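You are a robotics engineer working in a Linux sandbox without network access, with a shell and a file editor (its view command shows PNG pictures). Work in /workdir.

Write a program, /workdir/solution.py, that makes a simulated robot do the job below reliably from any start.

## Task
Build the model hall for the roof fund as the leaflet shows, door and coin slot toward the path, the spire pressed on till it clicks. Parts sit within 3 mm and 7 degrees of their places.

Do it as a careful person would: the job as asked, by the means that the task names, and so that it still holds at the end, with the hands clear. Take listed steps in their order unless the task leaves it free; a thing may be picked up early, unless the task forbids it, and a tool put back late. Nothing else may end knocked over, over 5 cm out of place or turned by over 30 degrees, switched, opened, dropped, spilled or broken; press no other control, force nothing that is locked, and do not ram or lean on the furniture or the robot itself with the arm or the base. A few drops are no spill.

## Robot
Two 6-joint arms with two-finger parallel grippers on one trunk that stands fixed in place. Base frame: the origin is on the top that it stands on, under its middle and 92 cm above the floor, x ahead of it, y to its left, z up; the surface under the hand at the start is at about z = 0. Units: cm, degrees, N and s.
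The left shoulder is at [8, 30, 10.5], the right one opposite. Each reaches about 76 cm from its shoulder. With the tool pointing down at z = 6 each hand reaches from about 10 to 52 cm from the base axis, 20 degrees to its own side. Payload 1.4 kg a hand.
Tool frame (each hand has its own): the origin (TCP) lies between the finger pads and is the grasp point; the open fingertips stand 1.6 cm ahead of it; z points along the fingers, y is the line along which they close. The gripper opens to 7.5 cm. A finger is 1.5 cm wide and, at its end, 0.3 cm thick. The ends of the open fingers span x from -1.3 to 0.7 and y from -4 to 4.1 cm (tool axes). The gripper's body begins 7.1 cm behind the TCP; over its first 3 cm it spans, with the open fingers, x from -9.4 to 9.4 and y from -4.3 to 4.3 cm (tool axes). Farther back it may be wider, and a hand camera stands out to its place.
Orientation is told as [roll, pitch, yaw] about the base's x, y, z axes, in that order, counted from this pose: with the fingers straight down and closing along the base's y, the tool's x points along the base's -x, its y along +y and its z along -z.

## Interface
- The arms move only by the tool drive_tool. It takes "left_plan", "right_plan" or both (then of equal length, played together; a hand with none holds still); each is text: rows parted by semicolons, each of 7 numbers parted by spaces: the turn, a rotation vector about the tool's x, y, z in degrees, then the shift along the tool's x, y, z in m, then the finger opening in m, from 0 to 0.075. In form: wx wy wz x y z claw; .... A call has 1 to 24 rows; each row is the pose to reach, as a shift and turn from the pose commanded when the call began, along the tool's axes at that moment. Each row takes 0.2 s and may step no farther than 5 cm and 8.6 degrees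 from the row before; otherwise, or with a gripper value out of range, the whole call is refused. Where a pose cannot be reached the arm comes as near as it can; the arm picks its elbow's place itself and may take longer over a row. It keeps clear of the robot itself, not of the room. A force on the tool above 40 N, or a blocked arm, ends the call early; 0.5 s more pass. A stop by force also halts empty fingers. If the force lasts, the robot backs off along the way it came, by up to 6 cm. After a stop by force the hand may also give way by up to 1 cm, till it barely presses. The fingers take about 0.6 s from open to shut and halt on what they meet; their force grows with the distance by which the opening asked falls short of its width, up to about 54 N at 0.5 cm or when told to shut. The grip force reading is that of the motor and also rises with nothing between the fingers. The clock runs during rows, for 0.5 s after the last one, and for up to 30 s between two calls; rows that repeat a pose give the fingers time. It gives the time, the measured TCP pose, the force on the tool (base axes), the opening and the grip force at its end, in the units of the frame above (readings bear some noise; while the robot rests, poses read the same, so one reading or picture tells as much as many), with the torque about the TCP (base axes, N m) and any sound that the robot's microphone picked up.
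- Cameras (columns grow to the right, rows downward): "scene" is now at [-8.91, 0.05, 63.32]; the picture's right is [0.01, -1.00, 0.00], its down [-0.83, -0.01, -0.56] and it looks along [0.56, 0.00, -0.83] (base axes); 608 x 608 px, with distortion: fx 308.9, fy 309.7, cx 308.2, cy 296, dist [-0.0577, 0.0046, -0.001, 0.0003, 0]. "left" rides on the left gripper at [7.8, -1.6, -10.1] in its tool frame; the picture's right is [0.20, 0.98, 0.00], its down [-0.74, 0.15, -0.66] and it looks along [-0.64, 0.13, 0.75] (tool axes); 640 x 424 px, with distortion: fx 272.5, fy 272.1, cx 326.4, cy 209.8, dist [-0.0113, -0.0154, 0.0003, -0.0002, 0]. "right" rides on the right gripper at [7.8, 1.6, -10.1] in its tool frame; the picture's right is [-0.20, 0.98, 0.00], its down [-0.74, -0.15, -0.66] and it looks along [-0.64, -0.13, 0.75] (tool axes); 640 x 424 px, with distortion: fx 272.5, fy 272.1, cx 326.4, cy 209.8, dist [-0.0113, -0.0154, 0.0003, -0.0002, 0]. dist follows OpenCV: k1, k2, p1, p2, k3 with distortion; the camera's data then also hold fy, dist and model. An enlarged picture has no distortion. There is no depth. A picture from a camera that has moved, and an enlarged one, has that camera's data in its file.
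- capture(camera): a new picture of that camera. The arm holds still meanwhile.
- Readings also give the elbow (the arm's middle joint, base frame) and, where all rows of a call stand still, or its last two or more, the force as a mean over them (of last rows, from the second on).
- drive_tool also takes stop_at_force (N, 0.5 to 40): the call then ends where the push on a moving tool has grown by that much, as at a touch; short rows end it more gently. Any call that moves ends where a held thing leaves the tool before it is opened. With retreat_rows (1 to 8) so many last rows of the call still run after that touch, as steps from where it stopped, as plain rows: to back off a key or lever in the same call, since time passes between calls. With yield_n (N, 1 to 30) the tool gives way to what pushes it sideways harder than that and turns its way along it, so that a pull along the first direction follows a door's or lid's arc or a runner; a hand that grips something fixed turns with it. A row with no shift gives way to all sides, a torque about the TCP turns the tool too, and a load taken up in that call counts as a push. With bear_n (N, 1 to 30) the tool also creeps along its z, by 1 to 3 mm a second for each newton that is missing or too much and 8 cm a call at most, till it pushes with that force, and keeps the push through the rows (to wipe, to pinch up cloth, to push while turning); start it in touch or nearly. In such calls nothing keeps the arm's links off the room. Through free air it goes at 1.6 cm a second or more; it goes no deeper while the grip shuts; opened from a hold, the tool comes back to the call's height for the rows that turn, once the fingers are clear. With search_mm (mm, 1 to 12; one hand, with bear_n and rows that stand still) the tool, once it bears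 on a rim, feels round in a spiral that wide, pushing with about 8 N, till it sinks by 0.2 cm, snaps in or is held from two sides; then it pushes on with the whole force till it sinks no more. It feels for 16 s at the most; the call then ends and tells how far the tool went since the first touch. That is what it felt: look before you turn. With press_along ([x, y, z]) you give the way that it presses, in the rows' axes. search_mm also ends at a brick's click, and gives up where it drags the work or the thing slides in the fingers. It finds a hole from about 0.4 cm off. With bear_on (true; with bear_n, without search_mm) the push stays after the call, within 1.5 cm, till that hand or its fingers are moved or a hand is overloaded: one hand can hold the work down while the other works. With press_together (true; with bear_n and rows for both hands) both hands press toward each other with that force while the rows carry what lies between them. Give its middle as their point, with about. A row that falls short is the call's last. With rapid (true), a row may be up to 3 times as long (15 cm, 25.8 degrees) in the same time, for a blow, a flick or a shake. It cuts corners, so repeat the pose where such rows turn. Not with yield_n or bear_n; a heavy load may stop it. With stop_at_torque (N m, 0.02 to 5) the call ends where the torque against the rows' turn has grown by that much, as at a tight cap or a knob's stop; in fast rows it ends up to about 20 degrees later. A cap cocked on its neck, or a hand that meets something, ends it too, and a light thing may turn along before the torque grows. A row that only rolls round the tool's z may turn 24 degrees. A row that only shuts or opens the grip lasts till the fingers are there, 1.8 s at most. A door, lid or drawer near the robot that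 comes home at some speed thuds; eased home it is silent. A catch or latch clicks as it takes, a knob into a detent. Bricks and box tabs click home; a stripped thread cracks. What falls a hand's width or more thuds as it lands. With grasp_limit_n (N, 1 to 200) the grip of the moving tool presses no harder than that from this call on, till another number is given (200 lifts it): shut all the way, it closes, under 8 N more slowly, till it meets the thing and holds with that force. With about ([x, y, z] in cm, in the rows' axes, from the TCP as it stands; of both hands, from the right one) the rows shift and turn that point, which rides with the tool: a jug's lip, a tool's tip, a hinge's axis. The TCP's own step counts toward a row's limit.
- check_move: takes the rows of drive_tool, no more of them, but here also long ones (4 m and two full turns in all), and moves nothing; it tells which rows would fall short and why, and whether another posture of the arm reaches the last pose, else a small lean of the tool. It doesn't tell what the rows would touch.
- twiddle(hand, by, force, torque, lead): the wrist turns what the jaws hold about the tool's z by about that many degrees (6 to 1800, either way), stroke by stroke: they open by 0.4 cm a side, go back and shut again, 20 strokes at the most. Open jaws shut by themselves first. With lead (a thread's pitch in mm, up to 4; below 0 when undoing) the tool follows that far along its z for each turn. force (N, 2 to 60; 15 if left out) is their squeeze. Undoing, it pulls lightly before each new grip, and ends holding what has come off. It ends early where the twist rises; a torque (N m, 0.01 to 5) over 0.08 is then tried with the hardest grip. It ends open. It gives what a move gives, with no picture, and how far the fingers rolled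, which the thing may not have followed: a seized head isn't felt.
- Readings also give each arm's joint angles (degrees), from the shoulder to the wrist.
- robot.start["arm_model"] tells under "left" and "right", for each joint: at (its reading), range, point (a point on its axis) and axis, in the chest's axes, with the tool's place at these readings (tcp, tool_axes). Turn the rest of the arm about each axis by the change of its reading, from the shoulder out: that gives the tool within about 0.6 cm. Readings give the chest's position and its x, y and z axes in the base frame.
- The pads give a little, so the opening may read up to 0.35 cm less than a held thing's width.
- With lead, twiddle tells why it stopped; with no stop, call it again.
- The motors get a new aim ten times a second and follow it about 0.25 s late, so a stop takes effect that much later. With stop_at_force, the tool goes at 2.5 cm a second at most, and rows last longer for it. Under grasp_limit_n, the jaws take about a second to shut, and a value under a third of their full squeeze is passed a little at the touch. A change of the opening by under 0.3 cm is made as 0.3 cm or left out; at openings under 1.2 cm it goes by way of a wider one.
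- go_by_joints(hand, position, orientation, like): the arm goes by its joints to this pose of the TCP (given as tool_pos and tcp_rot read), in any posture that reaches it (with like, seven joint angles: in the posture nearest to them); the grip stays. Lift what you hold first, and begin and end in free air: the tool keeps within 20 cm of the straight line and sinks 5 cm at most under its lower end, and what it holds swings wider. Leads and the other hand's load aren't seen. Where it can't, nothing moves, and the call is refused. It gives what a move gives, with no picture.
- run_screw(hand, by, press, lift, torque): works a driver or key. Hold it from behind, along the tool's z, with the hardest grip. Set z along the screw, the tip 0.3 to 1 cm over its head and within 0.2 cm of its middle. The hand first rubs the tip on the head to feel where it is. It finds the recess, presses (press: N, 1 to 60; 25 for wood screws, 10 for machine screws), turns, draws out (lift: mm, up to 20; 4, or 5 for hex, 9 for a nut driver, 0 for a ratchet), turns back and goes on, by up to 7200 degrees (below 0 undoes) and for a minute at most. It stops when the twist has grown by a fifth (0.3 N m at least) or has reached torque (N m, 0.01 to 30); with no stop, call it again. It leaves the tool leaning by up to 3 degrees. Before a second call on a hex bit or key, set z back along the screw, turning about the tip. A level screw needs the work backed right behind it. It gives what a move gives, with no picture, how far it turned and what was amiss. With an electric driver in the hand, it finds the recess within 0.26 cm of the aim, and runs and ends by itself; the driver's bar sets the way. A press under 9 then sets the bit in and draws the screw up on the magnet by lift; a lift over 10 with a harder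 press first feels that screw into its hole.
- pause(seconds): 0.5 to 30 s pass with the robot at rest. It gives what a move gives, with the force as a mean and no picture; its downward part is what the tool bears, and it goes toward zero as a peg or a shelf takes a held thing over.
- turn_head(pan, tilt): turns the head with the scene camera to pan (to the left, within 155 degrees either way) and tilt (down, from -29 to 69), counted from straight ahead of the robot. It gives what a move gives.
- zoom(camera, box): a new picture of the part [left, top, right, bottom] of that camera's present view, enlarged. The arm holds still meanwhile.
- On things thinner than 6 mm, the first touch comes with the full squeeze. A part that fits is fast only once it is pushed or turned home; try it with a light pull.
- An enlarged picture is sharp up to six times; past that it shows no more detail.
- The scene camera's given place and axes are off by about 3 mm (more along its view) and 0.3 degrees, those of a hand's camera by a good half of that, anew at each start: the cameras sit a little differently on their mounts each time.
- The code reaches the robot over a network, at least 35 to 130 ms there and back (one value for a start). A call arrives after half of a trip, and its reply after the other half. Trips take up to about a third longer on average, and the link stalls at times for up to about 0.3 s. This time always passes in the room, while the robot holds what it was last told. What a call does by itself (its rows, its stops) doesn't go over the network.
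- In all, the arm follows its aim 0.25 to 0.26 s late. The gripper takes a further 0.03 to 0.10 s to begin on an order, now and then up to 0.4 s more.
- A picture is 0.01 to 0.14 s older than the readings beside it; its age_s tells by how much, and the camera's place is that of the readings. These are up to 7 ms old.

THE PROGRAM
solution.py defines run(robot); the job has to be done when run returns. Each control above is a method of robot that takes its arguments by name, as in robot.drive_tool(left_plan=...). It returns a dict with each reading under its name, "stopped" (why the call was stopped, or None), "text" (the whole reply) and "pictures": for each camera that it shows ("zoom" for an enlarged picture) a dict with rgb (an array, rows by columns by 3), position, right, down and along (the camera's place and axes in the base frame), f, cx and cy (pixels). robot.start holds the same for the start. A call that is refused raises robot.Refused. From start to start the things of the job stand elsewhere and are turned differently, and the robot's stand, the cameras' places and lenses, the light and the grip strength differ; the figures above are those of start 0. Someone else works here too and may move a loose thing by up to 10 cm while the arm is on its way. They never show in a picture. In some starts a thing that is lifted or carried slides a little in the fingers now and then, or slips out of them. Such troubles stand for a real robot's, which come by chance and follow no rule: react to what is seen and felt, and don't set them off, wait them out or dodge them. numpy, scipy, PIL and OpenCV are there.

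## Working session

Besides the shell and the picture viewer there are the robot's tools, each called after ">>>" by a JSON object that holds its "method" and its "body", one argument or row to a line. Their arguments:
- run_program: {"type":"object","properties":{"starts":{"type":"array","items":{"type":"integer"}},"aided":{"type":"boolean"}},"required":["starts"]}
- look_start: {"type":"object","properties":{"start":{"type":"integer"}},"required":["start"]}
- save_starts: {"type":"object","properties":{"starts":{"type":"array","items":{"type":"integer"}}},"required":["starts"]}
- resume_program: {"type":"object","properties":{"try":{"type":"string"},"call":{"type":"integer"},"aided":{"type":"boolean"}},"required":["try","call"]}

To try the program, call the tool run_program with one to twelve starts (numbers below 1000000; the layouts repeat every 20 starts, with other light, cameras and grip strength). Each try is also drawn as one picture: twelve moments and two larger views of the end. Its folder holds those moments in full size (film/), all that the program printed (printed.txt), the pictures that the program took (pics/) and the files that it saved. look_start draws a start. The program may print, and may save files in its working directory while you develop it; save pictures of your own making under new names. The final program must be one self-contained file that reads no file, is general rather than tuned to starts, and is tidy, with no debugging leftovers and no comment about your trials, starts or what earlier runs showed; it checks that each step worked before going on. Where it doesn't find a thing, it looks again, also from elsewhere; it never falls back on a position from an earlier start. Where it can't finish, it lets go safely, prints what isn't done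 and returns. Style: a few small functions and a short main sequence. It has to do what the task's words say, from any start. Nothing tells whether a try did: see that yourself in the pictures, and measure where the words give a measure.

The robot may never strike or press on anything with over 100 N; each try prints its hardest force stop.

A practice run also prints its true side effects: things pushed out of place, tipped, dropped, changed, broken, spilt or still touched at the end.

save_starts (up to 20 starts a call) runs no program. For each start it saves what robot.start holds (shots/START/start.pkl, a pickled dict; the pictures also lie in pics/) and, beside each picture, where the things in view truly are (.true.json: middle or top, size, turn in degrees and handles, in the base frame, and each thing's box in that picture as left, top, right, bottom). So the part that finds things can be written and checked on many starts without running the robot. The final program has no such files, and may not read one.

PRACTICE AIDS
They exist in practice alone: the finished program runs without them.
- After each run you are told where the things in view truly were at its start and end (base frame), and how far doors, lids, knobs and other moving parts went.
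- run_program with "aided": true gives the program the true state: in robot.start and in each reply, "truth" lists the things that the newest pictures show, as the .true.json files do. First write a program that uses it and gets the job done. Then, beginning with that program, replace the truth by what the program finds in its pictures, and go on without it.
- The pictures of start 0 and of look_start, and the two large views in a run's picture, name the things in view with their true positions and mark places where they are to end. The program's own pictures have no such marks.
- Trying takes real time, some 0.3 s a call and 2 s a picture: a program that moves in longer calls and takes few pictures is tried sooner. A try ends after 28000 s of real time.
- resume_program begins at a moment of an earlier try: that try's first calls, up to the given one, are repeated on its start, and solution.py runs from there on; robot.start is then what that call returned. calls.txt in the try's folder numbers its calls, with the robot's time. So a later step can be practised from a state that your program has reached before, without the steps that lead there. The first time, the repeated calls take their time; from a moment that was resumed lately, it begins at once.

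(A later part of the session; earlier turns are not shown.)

```bash
cd /workdir && cat src/j_main.py && cat src/g_tfall.py && cat final.sh mk.sh
```

```text
# ---------------------------------------------------------------- the leaflet's steps

FRONT, BACK = HOUSE_X - POST_X, HOUSE_X + POST_X
LEAFLET = [Seat("post", "plate", (x, y, 0.6), 1.4, yaw) for x, y, yaw in
           ((BACK, -POST_Y, 180), (BACK, POST_Y, -90), (FRONT, -POST_Y, 90), (FRONT, POST_Y, 0))] + [
    Seat("short wall", "plate", (HOUSE_X, POST_Y, 2), 6.6, 90),
    Seat("short wall", "plate", (HOUSE_X, -POST_Y, 2), 6.6, 90),
    Seat("long wall", "plate", (BACK, 0, 2), 6.6),
    Seat("door wall", "plate", (FRONT, 0, 2), 6.6),
    Seat("step", "plate", (-3.05, 0, 1.5), 0.5),
    Seat("roof", "plate", (HOUSE_X, 0, 7.8), 0.8),
    Seat("chimney", "roof", (2.6, -5.2, 4.2), 1.0),
    Seat("tower", "roof", (0, 0, 5.39), 1.0),
    Seat("spire", "tower", (0, 0, 3.8), 1.0),
    Seat("sign", "plate", (-5.6, -6.6, 0.5), 1.5),
    Seat("tree", "plate", (-5.6, 6.6, 0.5), 1.5)]


def transfer(site, part, arm, grasp, width, seat):
    """Takes a part to a seat. If it won't go in at three tries, it is put back."""
    site.park(arm.other)
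    site.failed.append((part.kind, arm, grasp))
    pick(site, arm, part, grasp, width)
    origin = present_seat(site, part)
    left = seat if seat.in_grooves and norm(part.pose[:2, 3] - seat.pose(site)[:2, 3]) < 1 else None
    for attempt, goal in [(place, seat)] * 3 + [(place, origin)] * 2 + [(set_down, origin)] * 2:
        try:
            if left:
                withdraw(site, arm, left)
            attempt(site, arm, goal, width)
            break
        except Trouble as trouble:
            LOG.append(("trouble", "held: " + str(trouble))) #dev
            if not arm.still_holds():
                raise
            print("Trying anew:", trouble)
            left = goal
    if goal is origin:
        raise Trouble(f"the {part.kind} was put back")
    site.failed.pop()


def fit_in(site, seat):
    if not any(part.kind == seat.kind for part in site.loose):
        search(site, seat.kind)
    for _ in range(6):
        if any(part.fell for part in site.loose):
            site.park(*site.arms)
        part, *way, goal = best_move(site, seat)
        transfer(site, part, *way, goal)
        if goal.place == seat.place and (goal.yaw - seat.yaw) % KINDS[seat.kind].period == 0:
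            if part.fell:
                check_facing(site, part)
            site.loose.remove(part)
            site.built.append(part)
            part.seat = seat
            return
    raise Trouble(f"the {seat.kind} did not get to its place")


def clear_hands(site):
    """Lets go, with a held part lowered till it rests, and gets the hands up from the work."""
    for arm in site.arms:
        if arm.still_holds():
            lower_to_rest(site, arm)
            release(arm, arm.width)
        elif norm(arm.joints - PARKED) > 10 * DEG:
            arm.grip(max(arm.opening, arm.width + 1))
            arm.rise(2)


def build(site, seat, afresh):
    """Builds one part in. After a mishap it clears the hands, looks at the board anew and tries again."""
    for _ in range(6):
        try:
            if afresh or any(part.strayed for part in site.loose):
                clear_hands(site)
                take_stock(site)
            return fit_in(site, seat)
        except Trouble as trouble:
            print("Trying anew:", trouble)
            LOG.append(("trouble", str(trouble))) #dev
            afresh = True
    raise Trouble(f"the {seat.kind} could not be built in")


def begin(site):
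    for arm in site.arms:
        for joints in (arm.joints - SHOULDER * 20 * DEG, PARKED):
            if not arm.anchor(joints):
                arm.drive([joints])
    site.find_plate()
    take_stock(site)
    site.holders = [Holder(part) for part in site.standing if part.kind in SLOTS]
    for arm in site.arms:
        site.calibrate(arm)


def inspect(site):
    """A last look at the hall; tells what is not in its place."""
    take_stock(site) #dev
    view = site.survey()[0]
    amiss = [part.kind for part, seat in zip(site.built[1:], LEAFLET)
             if len(edge_points(view, [part], site.built)[0]) > 60 and not shows_seated(site, view, part, seat)]
    print("Not seen in its place: " + ", ".join(amiss) if amiss else "The hall is built.")


def run(robot):
    site = Site(robot)
    try:
        begin(site)
        for before, seat in zip(LEAFLET[:1] + LEAFLET, LEAFLET):
            LOG.append(("step", LEAFLET.index(seat), max(a.reply["t"] for a in site.arms), time.process_time())) #dev
            if dev_skip(site, seat): continue #dev
            build(site, seat, afresh=seat.base != before.base)
        inspect(site)
    except Exception as trouble:  # whatever went wrong, the hands are to let go
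        missing = [seat.kind for seat in LEAFLET[len(site.built[1:]):]]
        print(f"Given up: {trouble}. Not built in: {', '.join(missing) or 'nothing'}.")
        with contextlib.suppress(Trouble):
            clear_hands(site)


# ---------------------------------------------------------------- finding a part that has fallen over

ANY_WAY = np.repeat([0.3, 10 * DEG], 3)


def turned_about(thing, vector):
    """A copy of the thing, turned about its middle by a rotation vector in its own axes."""
    return copy_of(thing, thing.pose @ twist(np.r_[0, 0, 0, vector], thing.shape.middle))


def laid_flat(thing):
    """A copy of the thing that lies squarely on the side that is down."""
    up = thing.pose[2, :3]
    axis = np.where(np.abs(up) == np.abs(up).max(), np.sign(up), 0)
    return turned_about(thing, unit(np.cross(axis, up)) * np.arccos(min(axis @ up, 1)))


def explains(view, thing, others):
    """The length of edges (cm) that the thing accounts for in the view, less those that it lacks there."""
    edges = Edges(view, [thing], others, 3)
    found = np.minimum(2 * edges.errors(np.eye(4), 1.5)[1], 1)
    return (2 * found - 0.8) @ edges.trust * 6 * norm(thing.middle - view.pose[:3, 3]) / view.f


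def lay_down(site, view, thing):
    """Moves the thing along the line of sight to the farthest place where it has room, so that it rests on what is there."""
    ray = unit(thing.middle - view.pose[:3, 3])
    thing.pose = frame(ray * (site.ground - BOARD - thing.outline[:, 2].min()) / ray[2]) @ thing.pose
    for _ in range(80):
        points = apply(thing.pose, thing.shape.filling)
        gap = min([site.floor_gap(points)] + [other.gap(points) + 0.25 * (other in site.loose) for other in site.standing])
        if gap > -0.05:
            break
        thing.pose = frame(ray * min(gap, -0.1)) @ thing.pose


def lying_guesses(view, kind, middle, others):
    """The poses of a part near the point middle that lay its edges best on those of the view that the others leave over."""
    random, shape, maps = np.random.default_rng(0), SHAPES[kind], edge_maps(view, 2.5)
    for other in others[1:]:
        maps *= 1 - cv2.dilate(silhouette(view, other), np.ones((5, 5), np.uint8))
    seed = Thing(kind, shape, frame(middle - shape.middle))
    seed.sunk, size = 0, view.f / norm(middle - view.pose[:3, 3]) * shape.size.max() / 2

    def score(thing):
        return shift_onto_edges(view, maps, thing, size) * cv2.contourArea(cv2.convexHull(np.float32(view.project(thing.outline)))) ** 0.25

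    guesses = [turned_about(seed, vector) for vector in Rotation.random(5000, random_state=0).as_rotvec()]
    low = shape.size.min() + 3.5
    guesses[1200:] = [guess for guess in guesses[1200:] if np.ptp(guess.outline[:, 2]) < low]
    for keep, stray in ((100, 7 * DEG), (50, 3 * DEG)):
        guesses = [max((turned_about(guess, vector) for vector in np.r_[[(0, 0, 0)], random.normal(0, stray, (10, 3))]), key=score)
                   for guess in sorted(guesses, key=lambda guess: -score(guess))[:keep]]
    return guesses


def likeliest(site, view, guesses):
    """The guess that accounts best for the view and lies lowest."""
    others = [other for other in site.standing + site.holders if other.kind != guesses[0].kind or norm(other.middle - guesses[0].middle) > 0.1]
    facing = lambda thing: thing.kind in ("door wall", "sign") and front_shows(view, thing)
    return max(guesses, key=lambda thing: explains(view, thing, others) + 5 * facing(thing) - 2 * thing.middle[2])


def spins(part):
    """The poses in which the part fills the same room."""
    return [turned_about(part, (0, 0, spin * DEG)) for spin in range(0, KINDS[part.kind].period, 90 if part.kind == "post" else 180)]


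def lookalikes(part):
    """Its spins, and those of the part turned end for end about the middle of its body."""
    middle = np.array([0, 0, (part.shape.sunk + part.shape.size[2]) / 2])
    return spins(part) + spins(copy_of(part, part.pose @ twist(np.array([0, 0, 0, 0, np.pi, 0]), middle)))


def find_lying(site, view, kind, middle, hands=()):
    """The part of that kind that lies about the point middle, in whatever way, or None."""
    others = site.standing + site.holders + list(hands)

    def settled(thing):
        for reaches in ((8, 5), (5, 3), (3, 2)):
            lay_down(site, view, thing)
            thing.pose = fit([view], [thing], others, frame(thing.middle), ANY_WAY, reaches)[0] @ thing.pose
        lay_down(site, view, thing)
        return thing

    best = likeliest(site, view, [settled(guess) for guess in lying_guesses(view, kind, middle, site.standing + list(hands))])
    alike = lookalikes(best) + spins(laid_flat(best)) + spins(turned_about(best, (0, np.pi, 0)))
    best = likeliest(site, view, [settled(guess) for guess in alike])
    if KINDS[kind].period == 1:
        best = turned_about(best, (0, 0, np.arctan2(best.pose[2, 1], best.pose[2, 0])))
    best.fell, best.sunk = best.fallen, best.shape.sunk * (not best.fallen)
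    LOG.append(("lying", kind, view, [copy_of(t, t.pose) for t in [best] + site.standing], agreement([view], [best], others))) #dev
    return best if agreement([view], [best], others) > 0.6 * KINDS[kind].contrast ** 0.5 else None


def find_askew(site, view, part):
    """The part as it has been lifted and tipped in its seat, or None."""
    home, others = part.seat.pose(site), [thing for thing in site.standing if thing is not part]
    tips = [(0, 0, 0)] + [(x, y, lift) for lift, angle in ((0.4, 7), (0.6, 16), (0.8, 28)) for x, y in circle(0, 0, angle * DEG, 8)]
    guesses = [copy_of(part, home @ twist(np.array([0, 0, lift, x, y, 0]), np.array([0, 0, part.seat.depth - lift]))) for x, y, lift in tips]
    for guess in guesses:
        guess.pose = fit([view], [guess], others, guess.pose, ANY_WAY / 2, (5, 3, 2))[0] @ guess.pose
    best = max(guesses, key=lambda guess: explains(view, guess, others))
    best.fell, best.sunk = True, 0
    return best if agreement([view], [best], others) > 0.6 * KINDS[part.kind].contrast ** 0.5 else None


def find_fallen(site, wide, kind):
    """Looks closely at the places where the head camera shows the part's colour and did not at first."""
    rim = site.board + 18 * np.sign(site.board - site.board.mean(0))
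    mask = colour_mask(wide, table_white(wide), KINDS[kind].colour) * outline_mask(wide, [level(rim, site.ground)])
    mask *= norm(wide.image - site.first_view.image, axis=2) > 22
    for thing in site.standing[1:]:
        mask *= 1 - cv2.dilate(silhouette(wide, thing), np.ones((3, 3), np.uint8))
    for spot in colour_spots(mask, 3.5 * np.sort(SHAPES[kind].size)[1:].prod() ** 0.5, 3):
        x, y = np.clip(spot - 50, 0, wide.size - 101).astype(int).tolist()
        view = View(site.robot.zoom(camera="scene", box=[x, y, x + 100, y + 100])["pictures"]["zoom"])
        view.pose = wide.pose
        part = find_lying(site, view, kind, on_plane(wide, spot, site.ground))
        if part:
            return part
    return None
#!/bin/bash
cd /workdir; cat src/[a-z]_*.py | grep -v '#dev$' > solution.py
python3 - <<'P'
import ast,builtins,re,collections
s=open('solution.py').read(); tree=ast.parse(s)
assert not re.search(r'LOG|PARTS|dev_skip|time\.|pickle|open\(',s)
stored={n.id for n in ast.walk(tree) if isinstance(n,ast.Name) and isinstance(n.ctx,ast.Store)}|{n.name for n in ast.walk(tree) if isinstance(n,(ast.FunctionDef,ast.ClassDef,ast.ExceptHandler))}|{n.arg for n in ast.walk(tree) if isinstance(n,ast.arg)}|{a.asname or a.name for n in ast.walk(tree) if isinstance(n,(ast.Import,ast.ImportFrom)) for a in n.names}
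loaded={n.id for n in ast.walk(tree) if isinstance(n,ast.Name) and isinstance(n.ctx,ast.Load)}
attrs={n.attr for n in ast.walk(tree) if isinstance(n,ast.Attribute) and isinstance(n.ctx,ast.Load)}
print('undefined',loaded-stored-set(dir(builtins))); print('unused',stored-loaded-attrs-{None,'_','run','__init__'})
print('unused attrs',{n.attr for n in ast.walk(tree) if isinstance(n,ast.Attribute) and isinstance(n.ctx,ast.Store)}-attrs)
for f in ast.walk(tree):
    if isinstance(f,ast.FunctionDef):
        st={n.id for n in ast.walk(f) if isinstance(n,ast.Name) and isinstance(n.ctx,ast.Store)}|{a.arg for a in f.args.args}; ld={n.id for n in ast.walk(f) if isinstance(n,ast.Name) and isinstance(n.ctx,ast.Load)}
        if st-ld-{'_','self'}: print(f.name,'unused locals',st-ld-{'_','self'})
print(len(s.splitlines()),'lines; longest',max(map(len,s.splitlines())))
P
#!/bin/bash
# ./mk.sh "{start: (seats, drops)}" "default drops"
cd /workdir; (cat src/[a-z]_*.py devlog.py devrun.py; python3 -c "
import pickle
J=${1:-dict()}
key=lambda s:(lambda r:r['left_tool_pos']+r['right_tool_pos'])(pickle.load(open(f'shots/{s}/start.pkl','rb')))
print('PARTS =',[(key(s),j) for s,j in J.items()])
print('DROPS =',repr(${2:-[]}))") > solution.py; python3 -c "import ast;ast.parse(open('solution.py').read())"
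```

```bash
cd /workdir && cat src/g_site.py && cat t25.py && ls
```

```text
# ---------------------------------------------------------------- the work place

IN_FINGERS = np.array([0.3, 0.1, 0.3, 0.8 * DEG, 4 * DEG, 0.4 * DEG])


def hand_points(arm, opening):
    """Points on the fingers, the gripper's body, the wrist and the camera, in the tool's frame."""
    points = []
    for z in np.linspace(1.7, -6.8, 18):
        far, near, thick = (np.interp(z, FINGER[:, 0], column) for column in FINGER.T[1:])
        points += [(x, side * (opening / 2 + y), z) for x in np.linspace(far, near, 6) for side in (-1, 1) for y in (0, thick)]
    points += itertools.product(np.linspace(-9.3, 1.8, 8), np.linspace(-5.5, 5.5, 9), (-6.8, -10))
    points += [point for z in (-13, -16, -20) for point in level(circle(-3.5, 0, 4.5, 12), z)]
    points += [arm.mount[:3, 3] + corner for corner in itertools.product((-1.4, 0, 1.4), repeat=3)]
    return np.vstack([points, np.linspace(arm.mount[:3, 3], (3, 0, -13), 6)])


def trust_depth(motion, part, eye):
    """The motion, with no more of it along the line of sight than goes with a slide that shows across it."""
    middle = part.outline.mean(0)
    ray, shift = unit(middle - eye), apply(motion, middle) - middle
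    slide = norm(np.cross(shift, ray)) + 2 * norm(offset(np.eye(4), motion)[3:])
    allowed = 0.06 + 2 * max(slide - 0.2, 0)
    return frame(ray * (np.clip(shift @ ray, -allowed, allowed) - shift @ ray)) @ motion


class Site:
    """The arms, the board, and every part as it was last seen."""

    def __init__(self, robot):
        self.robot, self.arms = robot, [Arm(robot, side) for side in ("left", "right")]
        self.arms[0].other, self.arms[1].other = self.arms[::-1]
        self.plate, self.loose, self.built, self.holders = None, [], [], []
        self.board, self.ground, self.first_view, self.failed = None, 0.0, None, []

    @property
    def standing(self):
        return [thing for thing in self.built + self.loose if not thing.held]

    @property
    def on_top(self):
        """The roof and what is built on it."""
        return [thing for thing in self.built if thing.kind in ("roof", "chimney", "tower", "spire")]

    def beyond(self, points):
        """How far the points are beyond the board's near edge, its two sides and its far edge."""
        outward = unit(self.board + np.roll(self.board, 1, axis=0) - 2 * self.board.mean(0))
        return (points[:, :2] @ outward.T - (self.board * outward).sum(1))[:, outward[:, 0].argsort()]

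    def floor_gap(self, points):
        """How far the points are from the counter, the board and the holders."""
        height = points[:, 2] - self.ground
        floor = np.minimum(np.maximum(self.beyond(points).max(1), height), height + BOARD)
        return min([floor.min()] + [holder.gap(points) for holder in self.holders if height.min() < 3])

    def gaps(self, points, things):
        """How far the points are from each thing, from the leaflet, from what stands beside the board
        (there is room only round a part that has rolled there), and from the floor."""
        beyond, height = self.beyond(points), points[:, 2] - self.ground
        rolled = [part.middle for part in self.loose if part.fallen and not part.held]
        clutter = np.min([norm((points - place)[:, :2], axis=1) - 8 for place in rolled] + [np.full(len(points), 9)], axis=0)
        return np.array([thing.gap(points) for thing in things] + [
            (0.5 * height - 0.87 * beyond[:, 3]).min(), np.maximum(2 - beyond[:, 1:3].max(1), height - clutter).min(),
            self.floor_gap(points)])

    def headroom(self, arm, points, joints, gap, floor=0.0):
        """The lift of the shoulder from which on the points of the hand keep this gap from everything and stay above the floor."""
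        for lift in np.arange(40, -1, -2) * DEG:
            lifted = apply(arm.forward(joints - SHOULDER * lift)[0], points)
            near = [thing for thing in self.standing if thing.outline[:, 2].max() > lifted[:, 2].min() - gap]
            if lifted[:, 2].min() < self.ground + floor or self.gaps(lifted, near).min() < gap:
                return lift + 2 * DEG
        return 0.0

    def swing(self, arm, joints, opening=None, short=0.0):
        """Takes the hand over everything to these joint angles; its shoulder stops short, the more where room is scarce."""
        points, start = hand_points(arm, min(max(arm.width, opening or 0), 7.5)), arm.joints
        if arm.part:
            points = np.vstack([points, apply(arm.hold, arm.part.shape.outline)])
        arm.error = np.zeros(6)
        lifts = np.array([self.headroom(arm, points, one, 2.5, 8) for one in np.linspace(start, joints, 15)])
        lifts = np.max([np.r_[lifts[1:], 0], lifts, np.r_[0, lifts[:-1]]], axis=0)
        path = list(np.linspace(start, joints, 15) - np.outer(lifts + PLAY[1], SHOULDER))
        end = joints - SAG - SHOULDER * max(short, self.headroom(arm, points, joints, 1.1))
        arm.drive([path[0]] * 2)
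        arm.drive(path[1:] + [path[-1], end, end], opening)

    def approach(self, arm, goal, opening=None):
        """Swings to a pose a little above and behind the goal."""
        for back in (2, 0):
            joints = arm.posture(frame(goal[:3, 2] * (-back, -back, 0)) @ goal)
            if joints is not None and arm.margin(joints) > 0:
                return self.swing(arm, joints, opening, 4 * DEG)
        raise Trouble("a pose is out of reach")

    def park(self, *arms):
        for arm in arms:
            if norm(arm.joints - PARKED) > 10 * DEG:
                self.swing(arm, PARKED)
                arm.anchor(PARKED)

    def marks(self):
        return [thing for thing in self.standing if not thing.strayed]

    def locate(self, arm, view):
        """Tells from a picture of the hand camera where the hand truly is; False if the picture is not as it should be.
        A loose part that is missing where it stood is marked, and no longer gone by."""
        for _ in range(2):
            guess, arm.error = arm.pose, np.zeros(6)
            view.pose, others = arm.pose @ arm.mount, self.in_view(arm)
            motion, found = register(view, self.marks(), others, arm.pose[:3, 3], arm.doubt(), arm.pose @ inv(guess))
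            arm.believe(inv(motion) @ arm.pose)
            view.pose, others = arm.pose @ arm.mount, self.in_view(arm)
            LOG.append(("located", found, offset(np.eye(4), inv(arm.pose) @ motion @ arm.pose), np.sqrt(np.diag(arm.doubt())))) #dev
            gone = [part for part in self.loose if 0.4 < found < 0.85 and part in self.marks()
                    and len(edge_points(view, [part], others)[0]) > 25 and agreement([view], [part], others) < 0.25]
            if len(gone) != 1:
                break
            gone[0].strayed = True
            LOG.append(("strayed " + gone[0].kind, found)) #dev
        self.found = found #dev
        if found > 0.7:
            arm.learn(arm.pose, certainty(view, self.marks(), others, arm.pose[:3, 3]))
        elif found < 0.55:
            arm.error = np.zeros(6)
        return found >= 0.55 or len(edge_points(view, self.marks(), others)[0]) < 40

    def look(self, arm, about=None, marks=None, needed=True):
        """Pictures of the hand camera, which also tell where the hand truly is: a wide one, and one enlarged about some points."""
        wide = View(self.robot.capture(camera=arm.side)["pictures"][arm.side])
        views, located = [wide], self.locate(arm, wide)
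        found = self.found #dev
        wide.pose = arm.pose @ arm.mount
        if about is not None and located:
            pixels = np.clip(wide.project(about), 0, wide.size)
            half = wide.size / 2 * np.clip(((np.ptp(pixels, axis=0) + 24) / wide.size).max(), 0.25, 0.8)
            middle = np.clip((pixels.min(0) + pixels.max(0)) / 2, half, wide.size - half)
            box = [int(value) for value in np.r_[middle - half, middle + half]]
            views.append(View(self.robot.zoom(camera=arm.side, box=box)["pictures"]["zoom"]))
            views[1].pose = wide.pose
            motion, found = fit(views, marks or self.marks(), self.in_view(arm), frame(arm.pose[:3, 3]), arm.doubt(), (4, 2),
                                expected=arm.pose @ inv(arm.forward(arm.joints)[0]))
            if found > 0.5:
                arm.believe(inv(motion) @ arm.pose)
        for view in views:
            view.pose = arm.pose @ arm.mount
            LOG.append(("look", arm.side, view, [copy_of(t, t.pose) for t in self.in_view(arm)], found, arm.joints, arm.error, arm.pose)) #dev
        if needed and not located:
            raise Trouble("the hand camera does not show what it should")
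        return views

    def look_down(self, arm, shift, roll):
        """A view of the hand camera from a place that lies so far from the plate, or None if the arm can't get there."""
        place = self.plate.pose[:3, 3] + shift
        heading = np.arctan2(*(place - arm.pivots[0])[1::-1]) / DEG
        joints = arm.posture(frame(place, tool_turn(heading, 16) @ rot((0, 0, roll * DEG))))
        if joints is None or arm.margin(joints) < 2:
            return None
        self.swing(arm, joints)
        return self.look(arm, needed=False)[0]

    def calibrate(self, arm):
        """Looks at the board from some places and turned in some ways, to learn how the arm's readings are off."""
        toward = unit((self.plate.pose[:3, 3] - arm.pivots[0]) * (1, 1, 0))
        across = np.cross((0, 0, 1), toward)
        for ahead, aside, roll in ((-7, 0, 0), (-3, 8, 60), (-12, -6, -60), (6, 0, 100)):
            self.look_down(arm, ahead * toward + aside * across + (0, 0, 16), roll)
        self.park(arm)
        if not arm.sightings:
            raise Trouble(f"the {arm.side} hand camera does not show the board")

    def in_view(self, arm):
        """All that the hand camera may show, with the hand and what it holds at their present places."""
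        hand = Thing("hand", finger_shape(arm.width, 0.15), arm.pose)
        hand.held = True
        if arm.part:
            arm.part.pose = arm.load
        return self.built + self.loose + [hand]

    def refit(self, arm, views, thing, spread, reaches=(8, 4, 2), guesses=(np.eye(4),)):
        """Moves a standing thing to where the views show it; gives the share of its edges that were found."""
        results = [fit(views, [thing], self.in_view(arm), thing.pose, spread, reaches, guess) for guess in guesses]
        motion, found = max(results, key=lambda result: result[1])
        LOG.append(("refit", thing.kind, motion @ thing.pose, found, offset(thing.pose, motion @ thing.pose))) #dev
        if found > 0.45 * KINDS[thing.kind].contrast:
            thing.pose = motion @ thing.pose
        return found

    def check_hold(self, arm, views):
        """Sees how the part lies in the fingers, which keep it square but may let it slide."""
        others, tool = [thing for thing in self.in_view(arm) if thing is not arm.part], arm.pose
        first = copy_of(arm.part, tool @ arm.first_hold)
        refine = lambda guess: fit(views, [first], others, tool, IN_FINGERS, (4, 3, 2), guess)
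        motion, found = refine(arm.load @ inv(first.pose))
        if found < 0.8:
            results = [refine(guess) for guess in slide_guesses(views[0], first, others, tool)]
            motion, found = max(results + [(motion, found + 0.03)], key=lambda result: result[1])
        LOG.append(("refit", "held " + first.kind, motion @ first.pose, found, offset(np.eye(4), inv(tool) @ motion @ tool))) #dev
        if found < 0.45 * KINDS[first.kind].contrast ** 0.5:
            raise Trouble(f"the {first.kind} is not seen in the fingers")
        arm.hold = inv(tool) @ trust_depth(motion, first, views[0].pose[:3, 3]) @ first.pose

    def enlarged(self, wide):
        """An enlarged head camera view of the whole board."""
        pixels = wide.project(level(self.board, self.ground) + level(self.board, self.ground + 6))
        low, high = np.clip(pixels.min(0), 0, None), np.minimum(pixels.max(0), wide.size)
        side = int(max(high[1] - low[1], (high[0] - low[0]) / 3) + 8)
        corners = np.clip([(x, (low[1] + high[1] - side) / 2) for x in np.linspace(low[0], high[0] - side, 3)], 0, wide.size - side)
        return View(stitch([self.robot.zoom(camera="scene", box=[x, y, x + side, y + side])["pictures"]["zoom"]
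                            for x, y in corners.astype(int).tolist()]))

    def find_plate(self):
        """Finds the base plate and the board that it lies on, turning the head till they show."""
        for pan, tilt in ((0, 55), (25, 55), (-25, 55), (0, 40), (0, 68)):
            self.robot.turn_head(pan=pan, tilt=tilt)
            wide = View(self.robot.capture(camera="scene")["pictures"]["scene"])
            white = table_white(wide)
            results = candidates(wide, edge_maps(wide, 1.3), colour_mask(wide, white, "lawn"), "plate", 2.0, [], 3)
            if results and results[0][0] > 0.5:
                self.plate = plate = results[0][1]
                self.board = board_outline(wide, white, plate)
                spread = [1, 1, 1, 1e-4, 1e-4, 5 * DEG]
                plate.pose = fit([self.enlarged(wide)], [plate], [], plate.pose, spread, (10, 5, 2))[0] @ plate.pose
                self.built, self.ground = [plate], plate.pose[2, 3]
                return
        raise Trouble("the base plate was not found")

    def survey(self):
        """An enlarged head camera view of the board, with the arms out of the way, and the wide view."""
        self.park(*self.arms)
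        wide = View(self.robot.capture(camera="scene")["pictures"]["scene"])
        view = self.enlarged(wide)
        shift = fit([view], [self.plate], self.built, self.plate.pose, [0.2, 0.2, 1e-3, 1e-4, 1e-4, DEG], (6, 3, 2))[0]
        view.pose = inv(shift) @ view.pose
        wide.pose, self.first_view = view.pose, self.first_view or wide
        LOG.append(("plate shift", offset(self.plate.pose, shift @ self.plate.pose))) #dev
        return view, wide
from rp import *
import dev
def end_state(run):
    S=Site(Replay(run)); S.find_plate(); take_stock(S); S.holders=[Holder(p) for p in S.standing if p.kind in SLOTS]; S.loose=[]
    for seat in LEAFLET:
        p=Thing(seat.kind,SHAPES[seat.kind],seat.pose(S)); p.seat=seat; S.built.append(p)
    S.robot.todo=S.robot.todo[-1:]; view=S.survey()[0]
    m,f=fit([view], S.on_top, S.standing, S.on_top[0].pose, ON_SEAT, (5, 3, 2))
    for t in S.on_top: t.pose=m@t.pose
    return S,view
if __name__=='__main__':
  for s in sys.argv[1:]:
    S,view=end_state('021_start'+s); out=[]
    for p in S.built[1:]:
        n=len(edge_points(view,[p],S.built)[0])
        if n>20 and p.kind not in('post','roof'):
            ok=shows_seated(S,view,p,p.seat); out.append('%s n%d %.2f %.2f%s'%(p.kind[:5],n,LOG[-1][1],norm(LOG[-1][2][:3]),'' if ok else ' NO'))
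            if p.kind in('chimney','sign','tree'):
                b=find_askew(S,view,p); d=b and offset(p.pose,b.pose); out.append('[None]' if b is None else '[%.2f %.0f]'%(norm(b.middle-p.middle),norm(d[3:5])/DEG))
                if not ok and b: print(b.middle-p.middle,fmt(d)); pickle.dump((b.pose,S.plate.pose),open('askew.pkl','wb'))
    print(s,' '.join(out),flush=True)
an1.py
an18.py
an19.py
an2.py
an20.py
an21.py
an22.py
an23.py
an24.py
an25.py
an26.py
an27.py
an28.py
an4.py
an5.py
an6.py
an7.py
an8.py
an9.py
askew.pkl
b2.py
b3.py
b4.py
b5.py
bundle.py
dev.py
devlog.py
devrun.py
drops.pkl
e1.py
e2.py
e3.py
e4.py
e5.py
e6.py
ed.py
errs.pkl
errs14.pkl
ev.py
exp2.py
exp3.py
exp4.py
exp5.py
exp6.py
exp7.py
exp8.py
exp9.py
final.sh
final_021.py
fing.py
first.pkl
fitk.py
kin.py
meas.py
mk.sh
mont.py
o1.txt
o2.txt
pics
poses.pkl
rect.py
rl.py
rp.py
runs
shots
sm.py
solution.py
src
src_014
src_015
src_016
src_017
src_018
src_021
start0
surveys.pkl
t1.py
t10.py
t11.py
t12.py
t13.py
t14.py
t15.py
t16.py
t17.py
t18.py
t19.py
t2.py
t20.py
t21.py
t22.py
t23.py
t24.py
t25.py
t3.py
t4.py
t5.py
t6.py
t7.py
t8.py
t9.py
tab.py
tfind.py
tplan.py
v.py
```

```bash
cd /workdir && cat src/g_uplan.py src/h_work.py
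```

```text
# ---------------------------------------------------------------- seats, and the choice of hand and grasp

class Seat:
    """A place for a kind of part on its base, which is a holder or the kind of a built part.
    depth is the way from the first touch to home, and tip the part's pose there if it doesn't stand upright."""

    def __init__(self, kind, base, place, depth, yaw=0, tip=np.eye(4)):
        self.kind, self.base, self.place, self.depth, self.yaw, self.tip = kind, base, place, depth, yaw, tip
        self.in_grooves, self.in_holder = kind.endswith("wall") and depth > 3, isinstance(base, Thing)

    def turned(self, angle):
        return Seat(self.kind, self.base, self.place, self.depth, self.yaw + angle, self.tip)

    def alike(self):
        return [self.turned(angle) for angle in range(0, 360, max(KINDS[self.kind].period, 30))]

    def nominal(self, site):
        base = self.base if self.in_holder else next(thing for thing in site.built if thing.kind == self.base)
        return base.pose @ upright(*self.place, self.yaw) @ self.tip

    def mates(self, site):
        """The things that guide the part, but for the plate."""
        if self.in_grooves:
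            posts = [thing for thing in site.built if thing.kind == "post"]
            return sorted(posts, key=lambda post: norm(post.pose[:2, 3] - self.nominal(site)[:2, 3]))[:2]
        return [self.base] if self.in_holder else [thing for thing in site.built[1:] if thing.kind == self.base]

    def marks(self, site):
        """The parts to go by: those on the roof for a seat up there, else those below it."""
        if self.kind == "roof" or self.in_holder:
            return site.marks()
        return [thing for thing in site.built if (thing in site.on_top) == (self.base != "plate")]

    def pose(self, site):
        pose = self.nominal(site)
        if self.in_grooves:
            one, other = (apply(inv(pose) @ post.pose, (0, 0, 8)) for post in self.mates(site))
            pose = pose @ upright(*(one + other)[:2] / 2, 0, -(one[0] - other[0]) / (one[1] - other[1]) / DEG)
        return pose


def present_seat(site, part):
    """The place where a loose part is, as a seat to put it back in."""
    return Seat(part.kind, "plate", (0, 0, 0), part.sunk, tip=inv(site.plate.pose) @ part.pose)


def resting(shape, turn):
    """The pose of a shape that is turned so and rests on the origin."""
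    lowest = (shape.outline @ turn[2]).min()
    return frame(-np.r_[(turn @ shape.middle)[:2], lowest], turn)


def holder_seats(site, part):
    """The ways in which the part goes into the empty holders that are made for its like."""
    empty = [holder for holder in site.holders if SLOTS[holder.holds] == SLOTS.get(part.kind)
             and all(other.gap(holder.middle[None]) > 0.5 for other in site.standing if other is not part)]
    return [Seat(part.kind, holder, (0, 0, 0), SLOTS[part.kind][2], yaw)
            for holder in empty for yaw in range(0, 360, 180 if part.kind.endswith("wall") else 90)]


def free_places(site, part):
    """Some places, on the plate or on the board, where there is room to lay the part down."""
    others, places = [thing for thing in site.standing if thing is not part], []
    radius = norm(part.shape.size) / 2 + 0.2
    disc = np.array(level([(0, 0)] + circle(0, 0, radius / 2, 8) + circle(0, 0, radius, 16), 0))
    (near, right), (far, left) = site.board.min(0), site.board.max(0)
    for x, y in itertools.product(np.arange(near, far, 1.5), np.arange(right, left, 1.5)):
        points = disc + (x, y, site.plate.middle[2])
        points[:, 2] = site.ground + 2 * (site.plate.shape.distances(apply(inv(site.plate.pose), points)) < 0)
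        if not np.ptp(points[:, 2]) and site.beyond(points).max() < 0 and site.gaps(points + (0, 0, 0.3), others).min() > 0.25:
            room = min([norm((other.outline - points[0])[:, :2], axis=1).min() for other in others[1:]] + [12])
            places.append((room - 0.3 * min(abs(norm(points[0] - arm.pivots[0]) - 32) for arm in site.arms), points[0]))
    chosen = []
    for _, place in sorted(places, key=lambda one: -one[0]):
        chosen += [place] if all(norm(place - other) > 7 for other in chosen) else []
    return chosen[:8]


def stops(site, part, seat):
    """Where the part may be set down on the way to its seat, to be taken anew, as (toll, seat)."""
    near = [seat.turned(angle) for angle in (90, 180, 270) if part.kind in ("post", "sign")]
    near += [Seat("step", "plate", (-6.2, 0, 2), 0, yaw) for yaw in (0, 90, -90) if part.kind == "step"]
    far = holder_seats(site, part)
    if part.fallen and not part.sunk:
        tips = [resting(part.shape, laid_flat(part).pose[:3, :3])] + [np.eye(4)] * (not part.shape.sunk)
        far += [Seat(part.kind, "plate", tuple(apply(inv(site.plate.pose), place)), 0, yaw, tip)
                for place in free_places(site, part) for tip in tips for yaw in range(0, 360, 30)]
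    return [(7, stop) for stop in near] + [(10, stop) for stop in far]


def grasps(part):
    """The tool's poses on the part, with the widths; where the part would have to lie, the fingertips keep off its underside."""
    kind, found = KINDS[part.kind], []
    lying = [side * lean for lean in range(44, 135, 5) for side in (-1, 1)]
    for ways, leans in ((kind.usual, range(-24, 49, 4)), ((kind.usual + kind.spare) * part.fell, lying)):
        for (axes, width, pad), lean in itertools.product(ways, leans):
            turn, under = axes @ tool_turn(0, lean), axes[:, 0] * np.sign(lean) * (leans is lying)
            grasp = frame(pad - 0.7 * turn[:, 2], turn)
            too_deep = (apply(grasp, [(0.62, 0, 1.7), (-0.6, 0, 1.7)]) @ under).max() - (part.shape.outline @ under).max() + 0.05
            found.append((frame(-under * max(too_deep, 0)) @ grasp, width))
    return found


def clear_height(part, place, grasp):
    """How far the hand has to rise to get its fingertips off the part at this place."""
    return apply(place, part.shape.outline)[:, 2].max() - apply(place @ grasp, (0, 0, 1.7))[2] + 0.6


def leans(places, grasp_frames):
    """How far the tool leans away from its camera, and to the side, at each place and in each grasp."""
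    x, y, z = np.einsum("pi,gij->jpg", np.array(places)[:, 2, :3], np.array(grasp_frames)[:, :3, :3])
    return np.arctan2(-x, -z) / DEG, np.arcsin(np.clip(y, -1, 1)) / DEG


def stance_cost(site, arm, part, place, depth, grasp, opening, reserve):
    """How awkward it is to hold the part at this place and rise from it; infinite where it can't be done.
    With reserve, room is left for a part that has been set down a little off."""
    pose, others = place @ grasp, [thing for thing in site.standing if thing is not part]
    rise, margin = max(clear_height(part, place, grasp), depth + 1), np.inf
    for height in (depth, 0, rise):
        joints = arm.posture(raised(pose, height))
        margin = 0 if joints is None else min(margin, arm.margin(joints), joints[2] / DEG - 28)
        if height < rise and margin < 3 + 5 * reserve or norm(((pose @ arm.mount)[:3, 3] - arm.pivots[1])[:2]) < 9:
            return np.inf
    hand = hand_points(arm, min(opening, 7.5))
    fingers, body = (np.vstack([apply(raised(pose, height), points) for height in np.linspace(0, rise, 4)])
                     for points in (hand[hand[:, 2] > -6.7], hand[hand[:, 2] <= -6.7]))
    gaps = site.gaps(fingers, others)
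    gaps[-1] += 0.4 * part.fell  # the fingertips may graze the floor
    gaps = np.minimum(gaps, site.gaps(body, others) - 0.8)
    crowded = min(norm(body[:, :2] - axis[:2], axis=1).min() for axis in (np.zeros(3), arm.pivots[0], arm.other.pivots[0])) < 13.5
    if gaps.min() < 0.05 + 0.2 * reserve or part.fell and crowded and (reserve or not arm.keeps_clear(pose, rise)):
        return np.inf
    unseen = hidden(apply(raised(place, 1), part.shape.outline), (raised(pose, 1) @ arm.mount)[:3, 3], others).mean()
    return np.exp(-gaps / 0.6).sum() + 3 / max(margin, 0.7) + 4 * unseen + norm(pose[:2, 3] - arm.pivots[0, :2]) / 60


class Ways:
    """The seats that a part may pass on the way to its own, and the grasps that lead from one to another."""

    def __init__(self, site, part, seat):
        self.site, self.part = site, part
        self.tolls, self.seats = zip((0, present_seat(site, part)), *[(0, goal) for goal in seat.alike()], *stops(site, part, seat))
        self.holds = [(arm, grasp, width) for arm in site.arms for grasp, width in grasps(part)]
        self.places = [one.pose(site) for one in self.seats]
        lean, tilt = leans(self.places, [hold[1] for hold in self.holds])
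        self.least = np.where((-50 < lean) & (lean < 62) & (np.abs(tilt) < 40), 0.6 + ((lean - 12) ** 2 + tilt ** 2) / 1250, np.inf)
        self.blind = (lean < -33) & [[one.depth > 0] for one in self.seats]  # the camera would be too low to see a socket
        self.doubts = [sum(np.exp(-norm(offset(tried, grasp)[3:]) / (10 * DEG)) for kind, hand, tried in site.failed
                           if (kind, hand) == (part.kind, arm)) for arm, grasp, _ in self.holds]

    def steps(self, holding, n, k):
        """The least costs of putting down the part held in grasp k, or else of taking it up from seat n, as (cost, n, k)."""
        if holding:
            return [(self.least[m, k] + self.tolls[m], m, k) for m in np.flatnonzero((self.least[:, k] < np.inf) & ~self.blind[:, k])]
        return [(self.least[n, j] + self.doubts[j], n, j) for j in np.flatnonzero(self.least[n] < np.inf)]

    def surcharge(self, holding, n, k):
        arm, grasp, width = self.holds[k]
        seat, opening = self.seats[n], width + (1.6 if holding else 1)
        return stance_cost(self.site, arm, self.part, self.places[n], seat.depth, grasp, opening, holding and n and self.part.fell) - 0.6


def best_move(site, seat):
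    """The first move (part, arm, grasp, width, seat) on the cheapest way of any fitting part to the seat.

    The search goes from seats to grasps and from grasps to seats; a stance is weighed in full only when its turn has come."""
    ways = [Ways(site, part, seat) for part in site.loose if part.kind == seat.kind]
    queue, done = [(0.0, True, p, False, 0, 0, ()) for p in range(len(ways))], set()
    while queue and queue[0][0] < np.inf:
        cost, weighed, p, holding, n, k, first = heapq.heappop(queue)
        if (p, holding, k if holding else n) in done:
            continue
        if not weighed:
            heapq.heappush(queue, (cost + ways[p].surcharge(holding, n, k), True, p, holding, n, k, first))
        elif first and not holding and not ways[p].tolls[n]:
            LOG.append(("plan", cost, (seat.kind, ways[p].holds[first[1]][0].side) + ways[p].holds[first[1]][1:] + (ways[p].places[first[0]],))) #dev
            return ways[p].part, *ways[p].holds[first[1]], ways[p].seats[first[0]]
        else:
            done.add((p, holding, k if holding else n))
            for more, n, k in ways[p].steps(holding, n, k):
                heapq.heappush(queue, (cost + more, False, p, not holding, n, k, first or (n, k) * holding))
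    raise Trouble(f"no way was found to bring the {seat.kind} to its place")


# ---------------------------------------------------------------- picking

KIT = ["roof", "long wall", "door wall"] + ["short wall"] * 2 + ["post"] * 4 + ["tower", "step", "chimney", "spire", "tree", "sign"]
SEATED = np.array([0.04, 0.04, 0.5, DEG, DEG, 3 * DEG])
ON_SEAT = np.array([0.2, 0.2, 0.01, 0.2 * DEG, 0.2 * DEG, 1.5 * DEG])
BUILT_IN = np.array([0.03, 0.03, 0.01, 0.2 * DEG, 0.2 * DEG, 1 * DEG])


def take_stock(site):
    """Sees by the head camera how the roof sits within its play, and finds the parts that are not built in yet."""
    view, wide = site.survey()
    if site.on_top:
        motion, found = fit([view], site.on_top, site.standing, site.on_top[0].pose, ON_SEAT, (5, 3, 2))
        LOG.append(("roof", found, offset(site.plate.pose @ upright(HOUSE_X, 0, 7.8), motion @ site.on_top[0].pose), offset(site.on_top[0].pose, motion @ site.on_top[0].pose))) #dev
        for thing in site.on_top if found > 0.6 else []:
            thing.pose = motion @ thing.pose
    site.loose = [part for part in site.loose if not part.strayed
                  and agreement([view], [part], site.standing) > 0.55 * KINDS[part.kind].contrast]
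    kinds = list(KIT)
    for thing in site.standing[1:]:
        kinds.remove(thing.kind)
    found = find_parts(view, table_white(wide), site.board, site.ground, kinds, site.standing)
    doubtful = [part for part in found if site.holders and agreement([view], [part], site.standing + found) < 0.75 * KINDS[part.kind].contrast]
    for part in found:
        if part not in doubtful:
            site.loose.append(part)
            kinds.remove(part.kind)
    for kind in kinds if site.holders else []:
        part = find_fallen(site, wide, kind) or next((part for part in doubtful if part.kind == kind and part not in site.loose), None)
        site.loose += [part] if part else []
    LOG.append(("survey", view, [copy_of(t, t.pose) for t in site.standing])) #dev


def search(site, kind):
    """Looks for a part with the hand cameras, from both sides of the plate and in several directions."""
    for arm, (ahead, roll) in itertools.product(site.arms, ((-3, 0), (8, 70), (8, -70))):
        site.park(arm.other)
        view = site.look_down(arm, (ahead, np.sign(arm.pivots[0, 1]) * 20, 16), roll)
        if view:
            site.loose += find_parts(view, table_white(view), site.board, site.ground, [kind], site.in_view(arm))
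        if any(part.kind == kind for part in site.loose):
            return
    raise Trouble(f"no {kind} was found")


def see(site, arm, views, part):
    """Sees where a loose part is; if it doesn't show well at once, from some first guesses round about."""
    spread = ANY_WAY if part.fallen or part.fell and not part.sunk else KINDS[part.kind].standing * (1, 1, 1, 1, 1, 0.2)
    found = site.refit(arm, views, part, spread, (5, 3, 2))
    if found < 0.7:
        guesses = [frame(shift) for shift in level([(0, 0)] + circle(0, 0, 0.3, 6) + circle(0, 0, 0.8, 8), 0)]
        if part.fallen and len(edge_points(views[0], [part], site.in_view(arm))[0]) > 25:
            guesses += camera_guesses(views[0], [part], site.in_view(arm), part.middle, np.diag(2 * ANY_WAY ** 2))
        found = site.refit(arm, views, part, spread, (5, 3, 2), guesses)
    return found > 0.55 * KINDS[part.kind].contrast ** (0.5 * part.fallen)


def spot(site, arm, part, close=False):
    """Sees where the part is before the fingers; one that has fallen is sought anew if it doesn't lie as it seemed to."""
    views, planned = site.look(arm, part.outline if close else None), part.pose
    part.strayed = not see(site, arm, views, part)
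    if part.strayed and part.fell:
        site.loose.remove(part)
        site.loose += filter(None, [find_lying(site, views[0], part.kind, part.middle, site.in_view(arm)[-1:])])
    if part.strayed or norm(offset(planned, part.pose)[3:]) > 12 * DEG:
        raise Trouble(f"the {part.kind} is not where it was")


def pick(site, arm, part, grasp, width):
    rise = clear_height(part, part.pose, grasp)
    site.approach(arm, arm.above(part.pose @ grasp, rise), width + 1.6)
    spot(site, arm, part)
    arm.glide(arm.above(part.pose @ grasp, rise), pace=0.8)
    spot(site, arm, part, close=True)
    arm.glide(raised(part.pose @ grasp, 0.1), pace=0.5)
    for _ in range(3):
        spot(site, arm, part)
        miss = offset(np.eye(4), inv(arm.pose) @ part.pose @ grasp)
        LOG.append(("grasp miss", miss)) #dev
        if norm(miss[:3] / (0.25, 0.15, 0.25)) < 1:
            break
        arm.settle(arm.reach(arm.over(part.pose @ grasp, 0.6)))
        arm.dip(arm.pose[2, 3] - (part.pose @ grasp)[2, 3])
    arm.grip(0)
    if not width - 0.45 < arm.width < width + 0.45:
        raise Trouble(f"the fingers did not close on the {part.kind}")
    arm.hold = arm.first_hold = twist(miss * (1, 0, 1, 0, 1, 0), np.zeros(3)) @ inv(grasp)
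    arm.part, part.held, arm.clicked = part, True, False
    arm.rise(part.sunk + 1)
```

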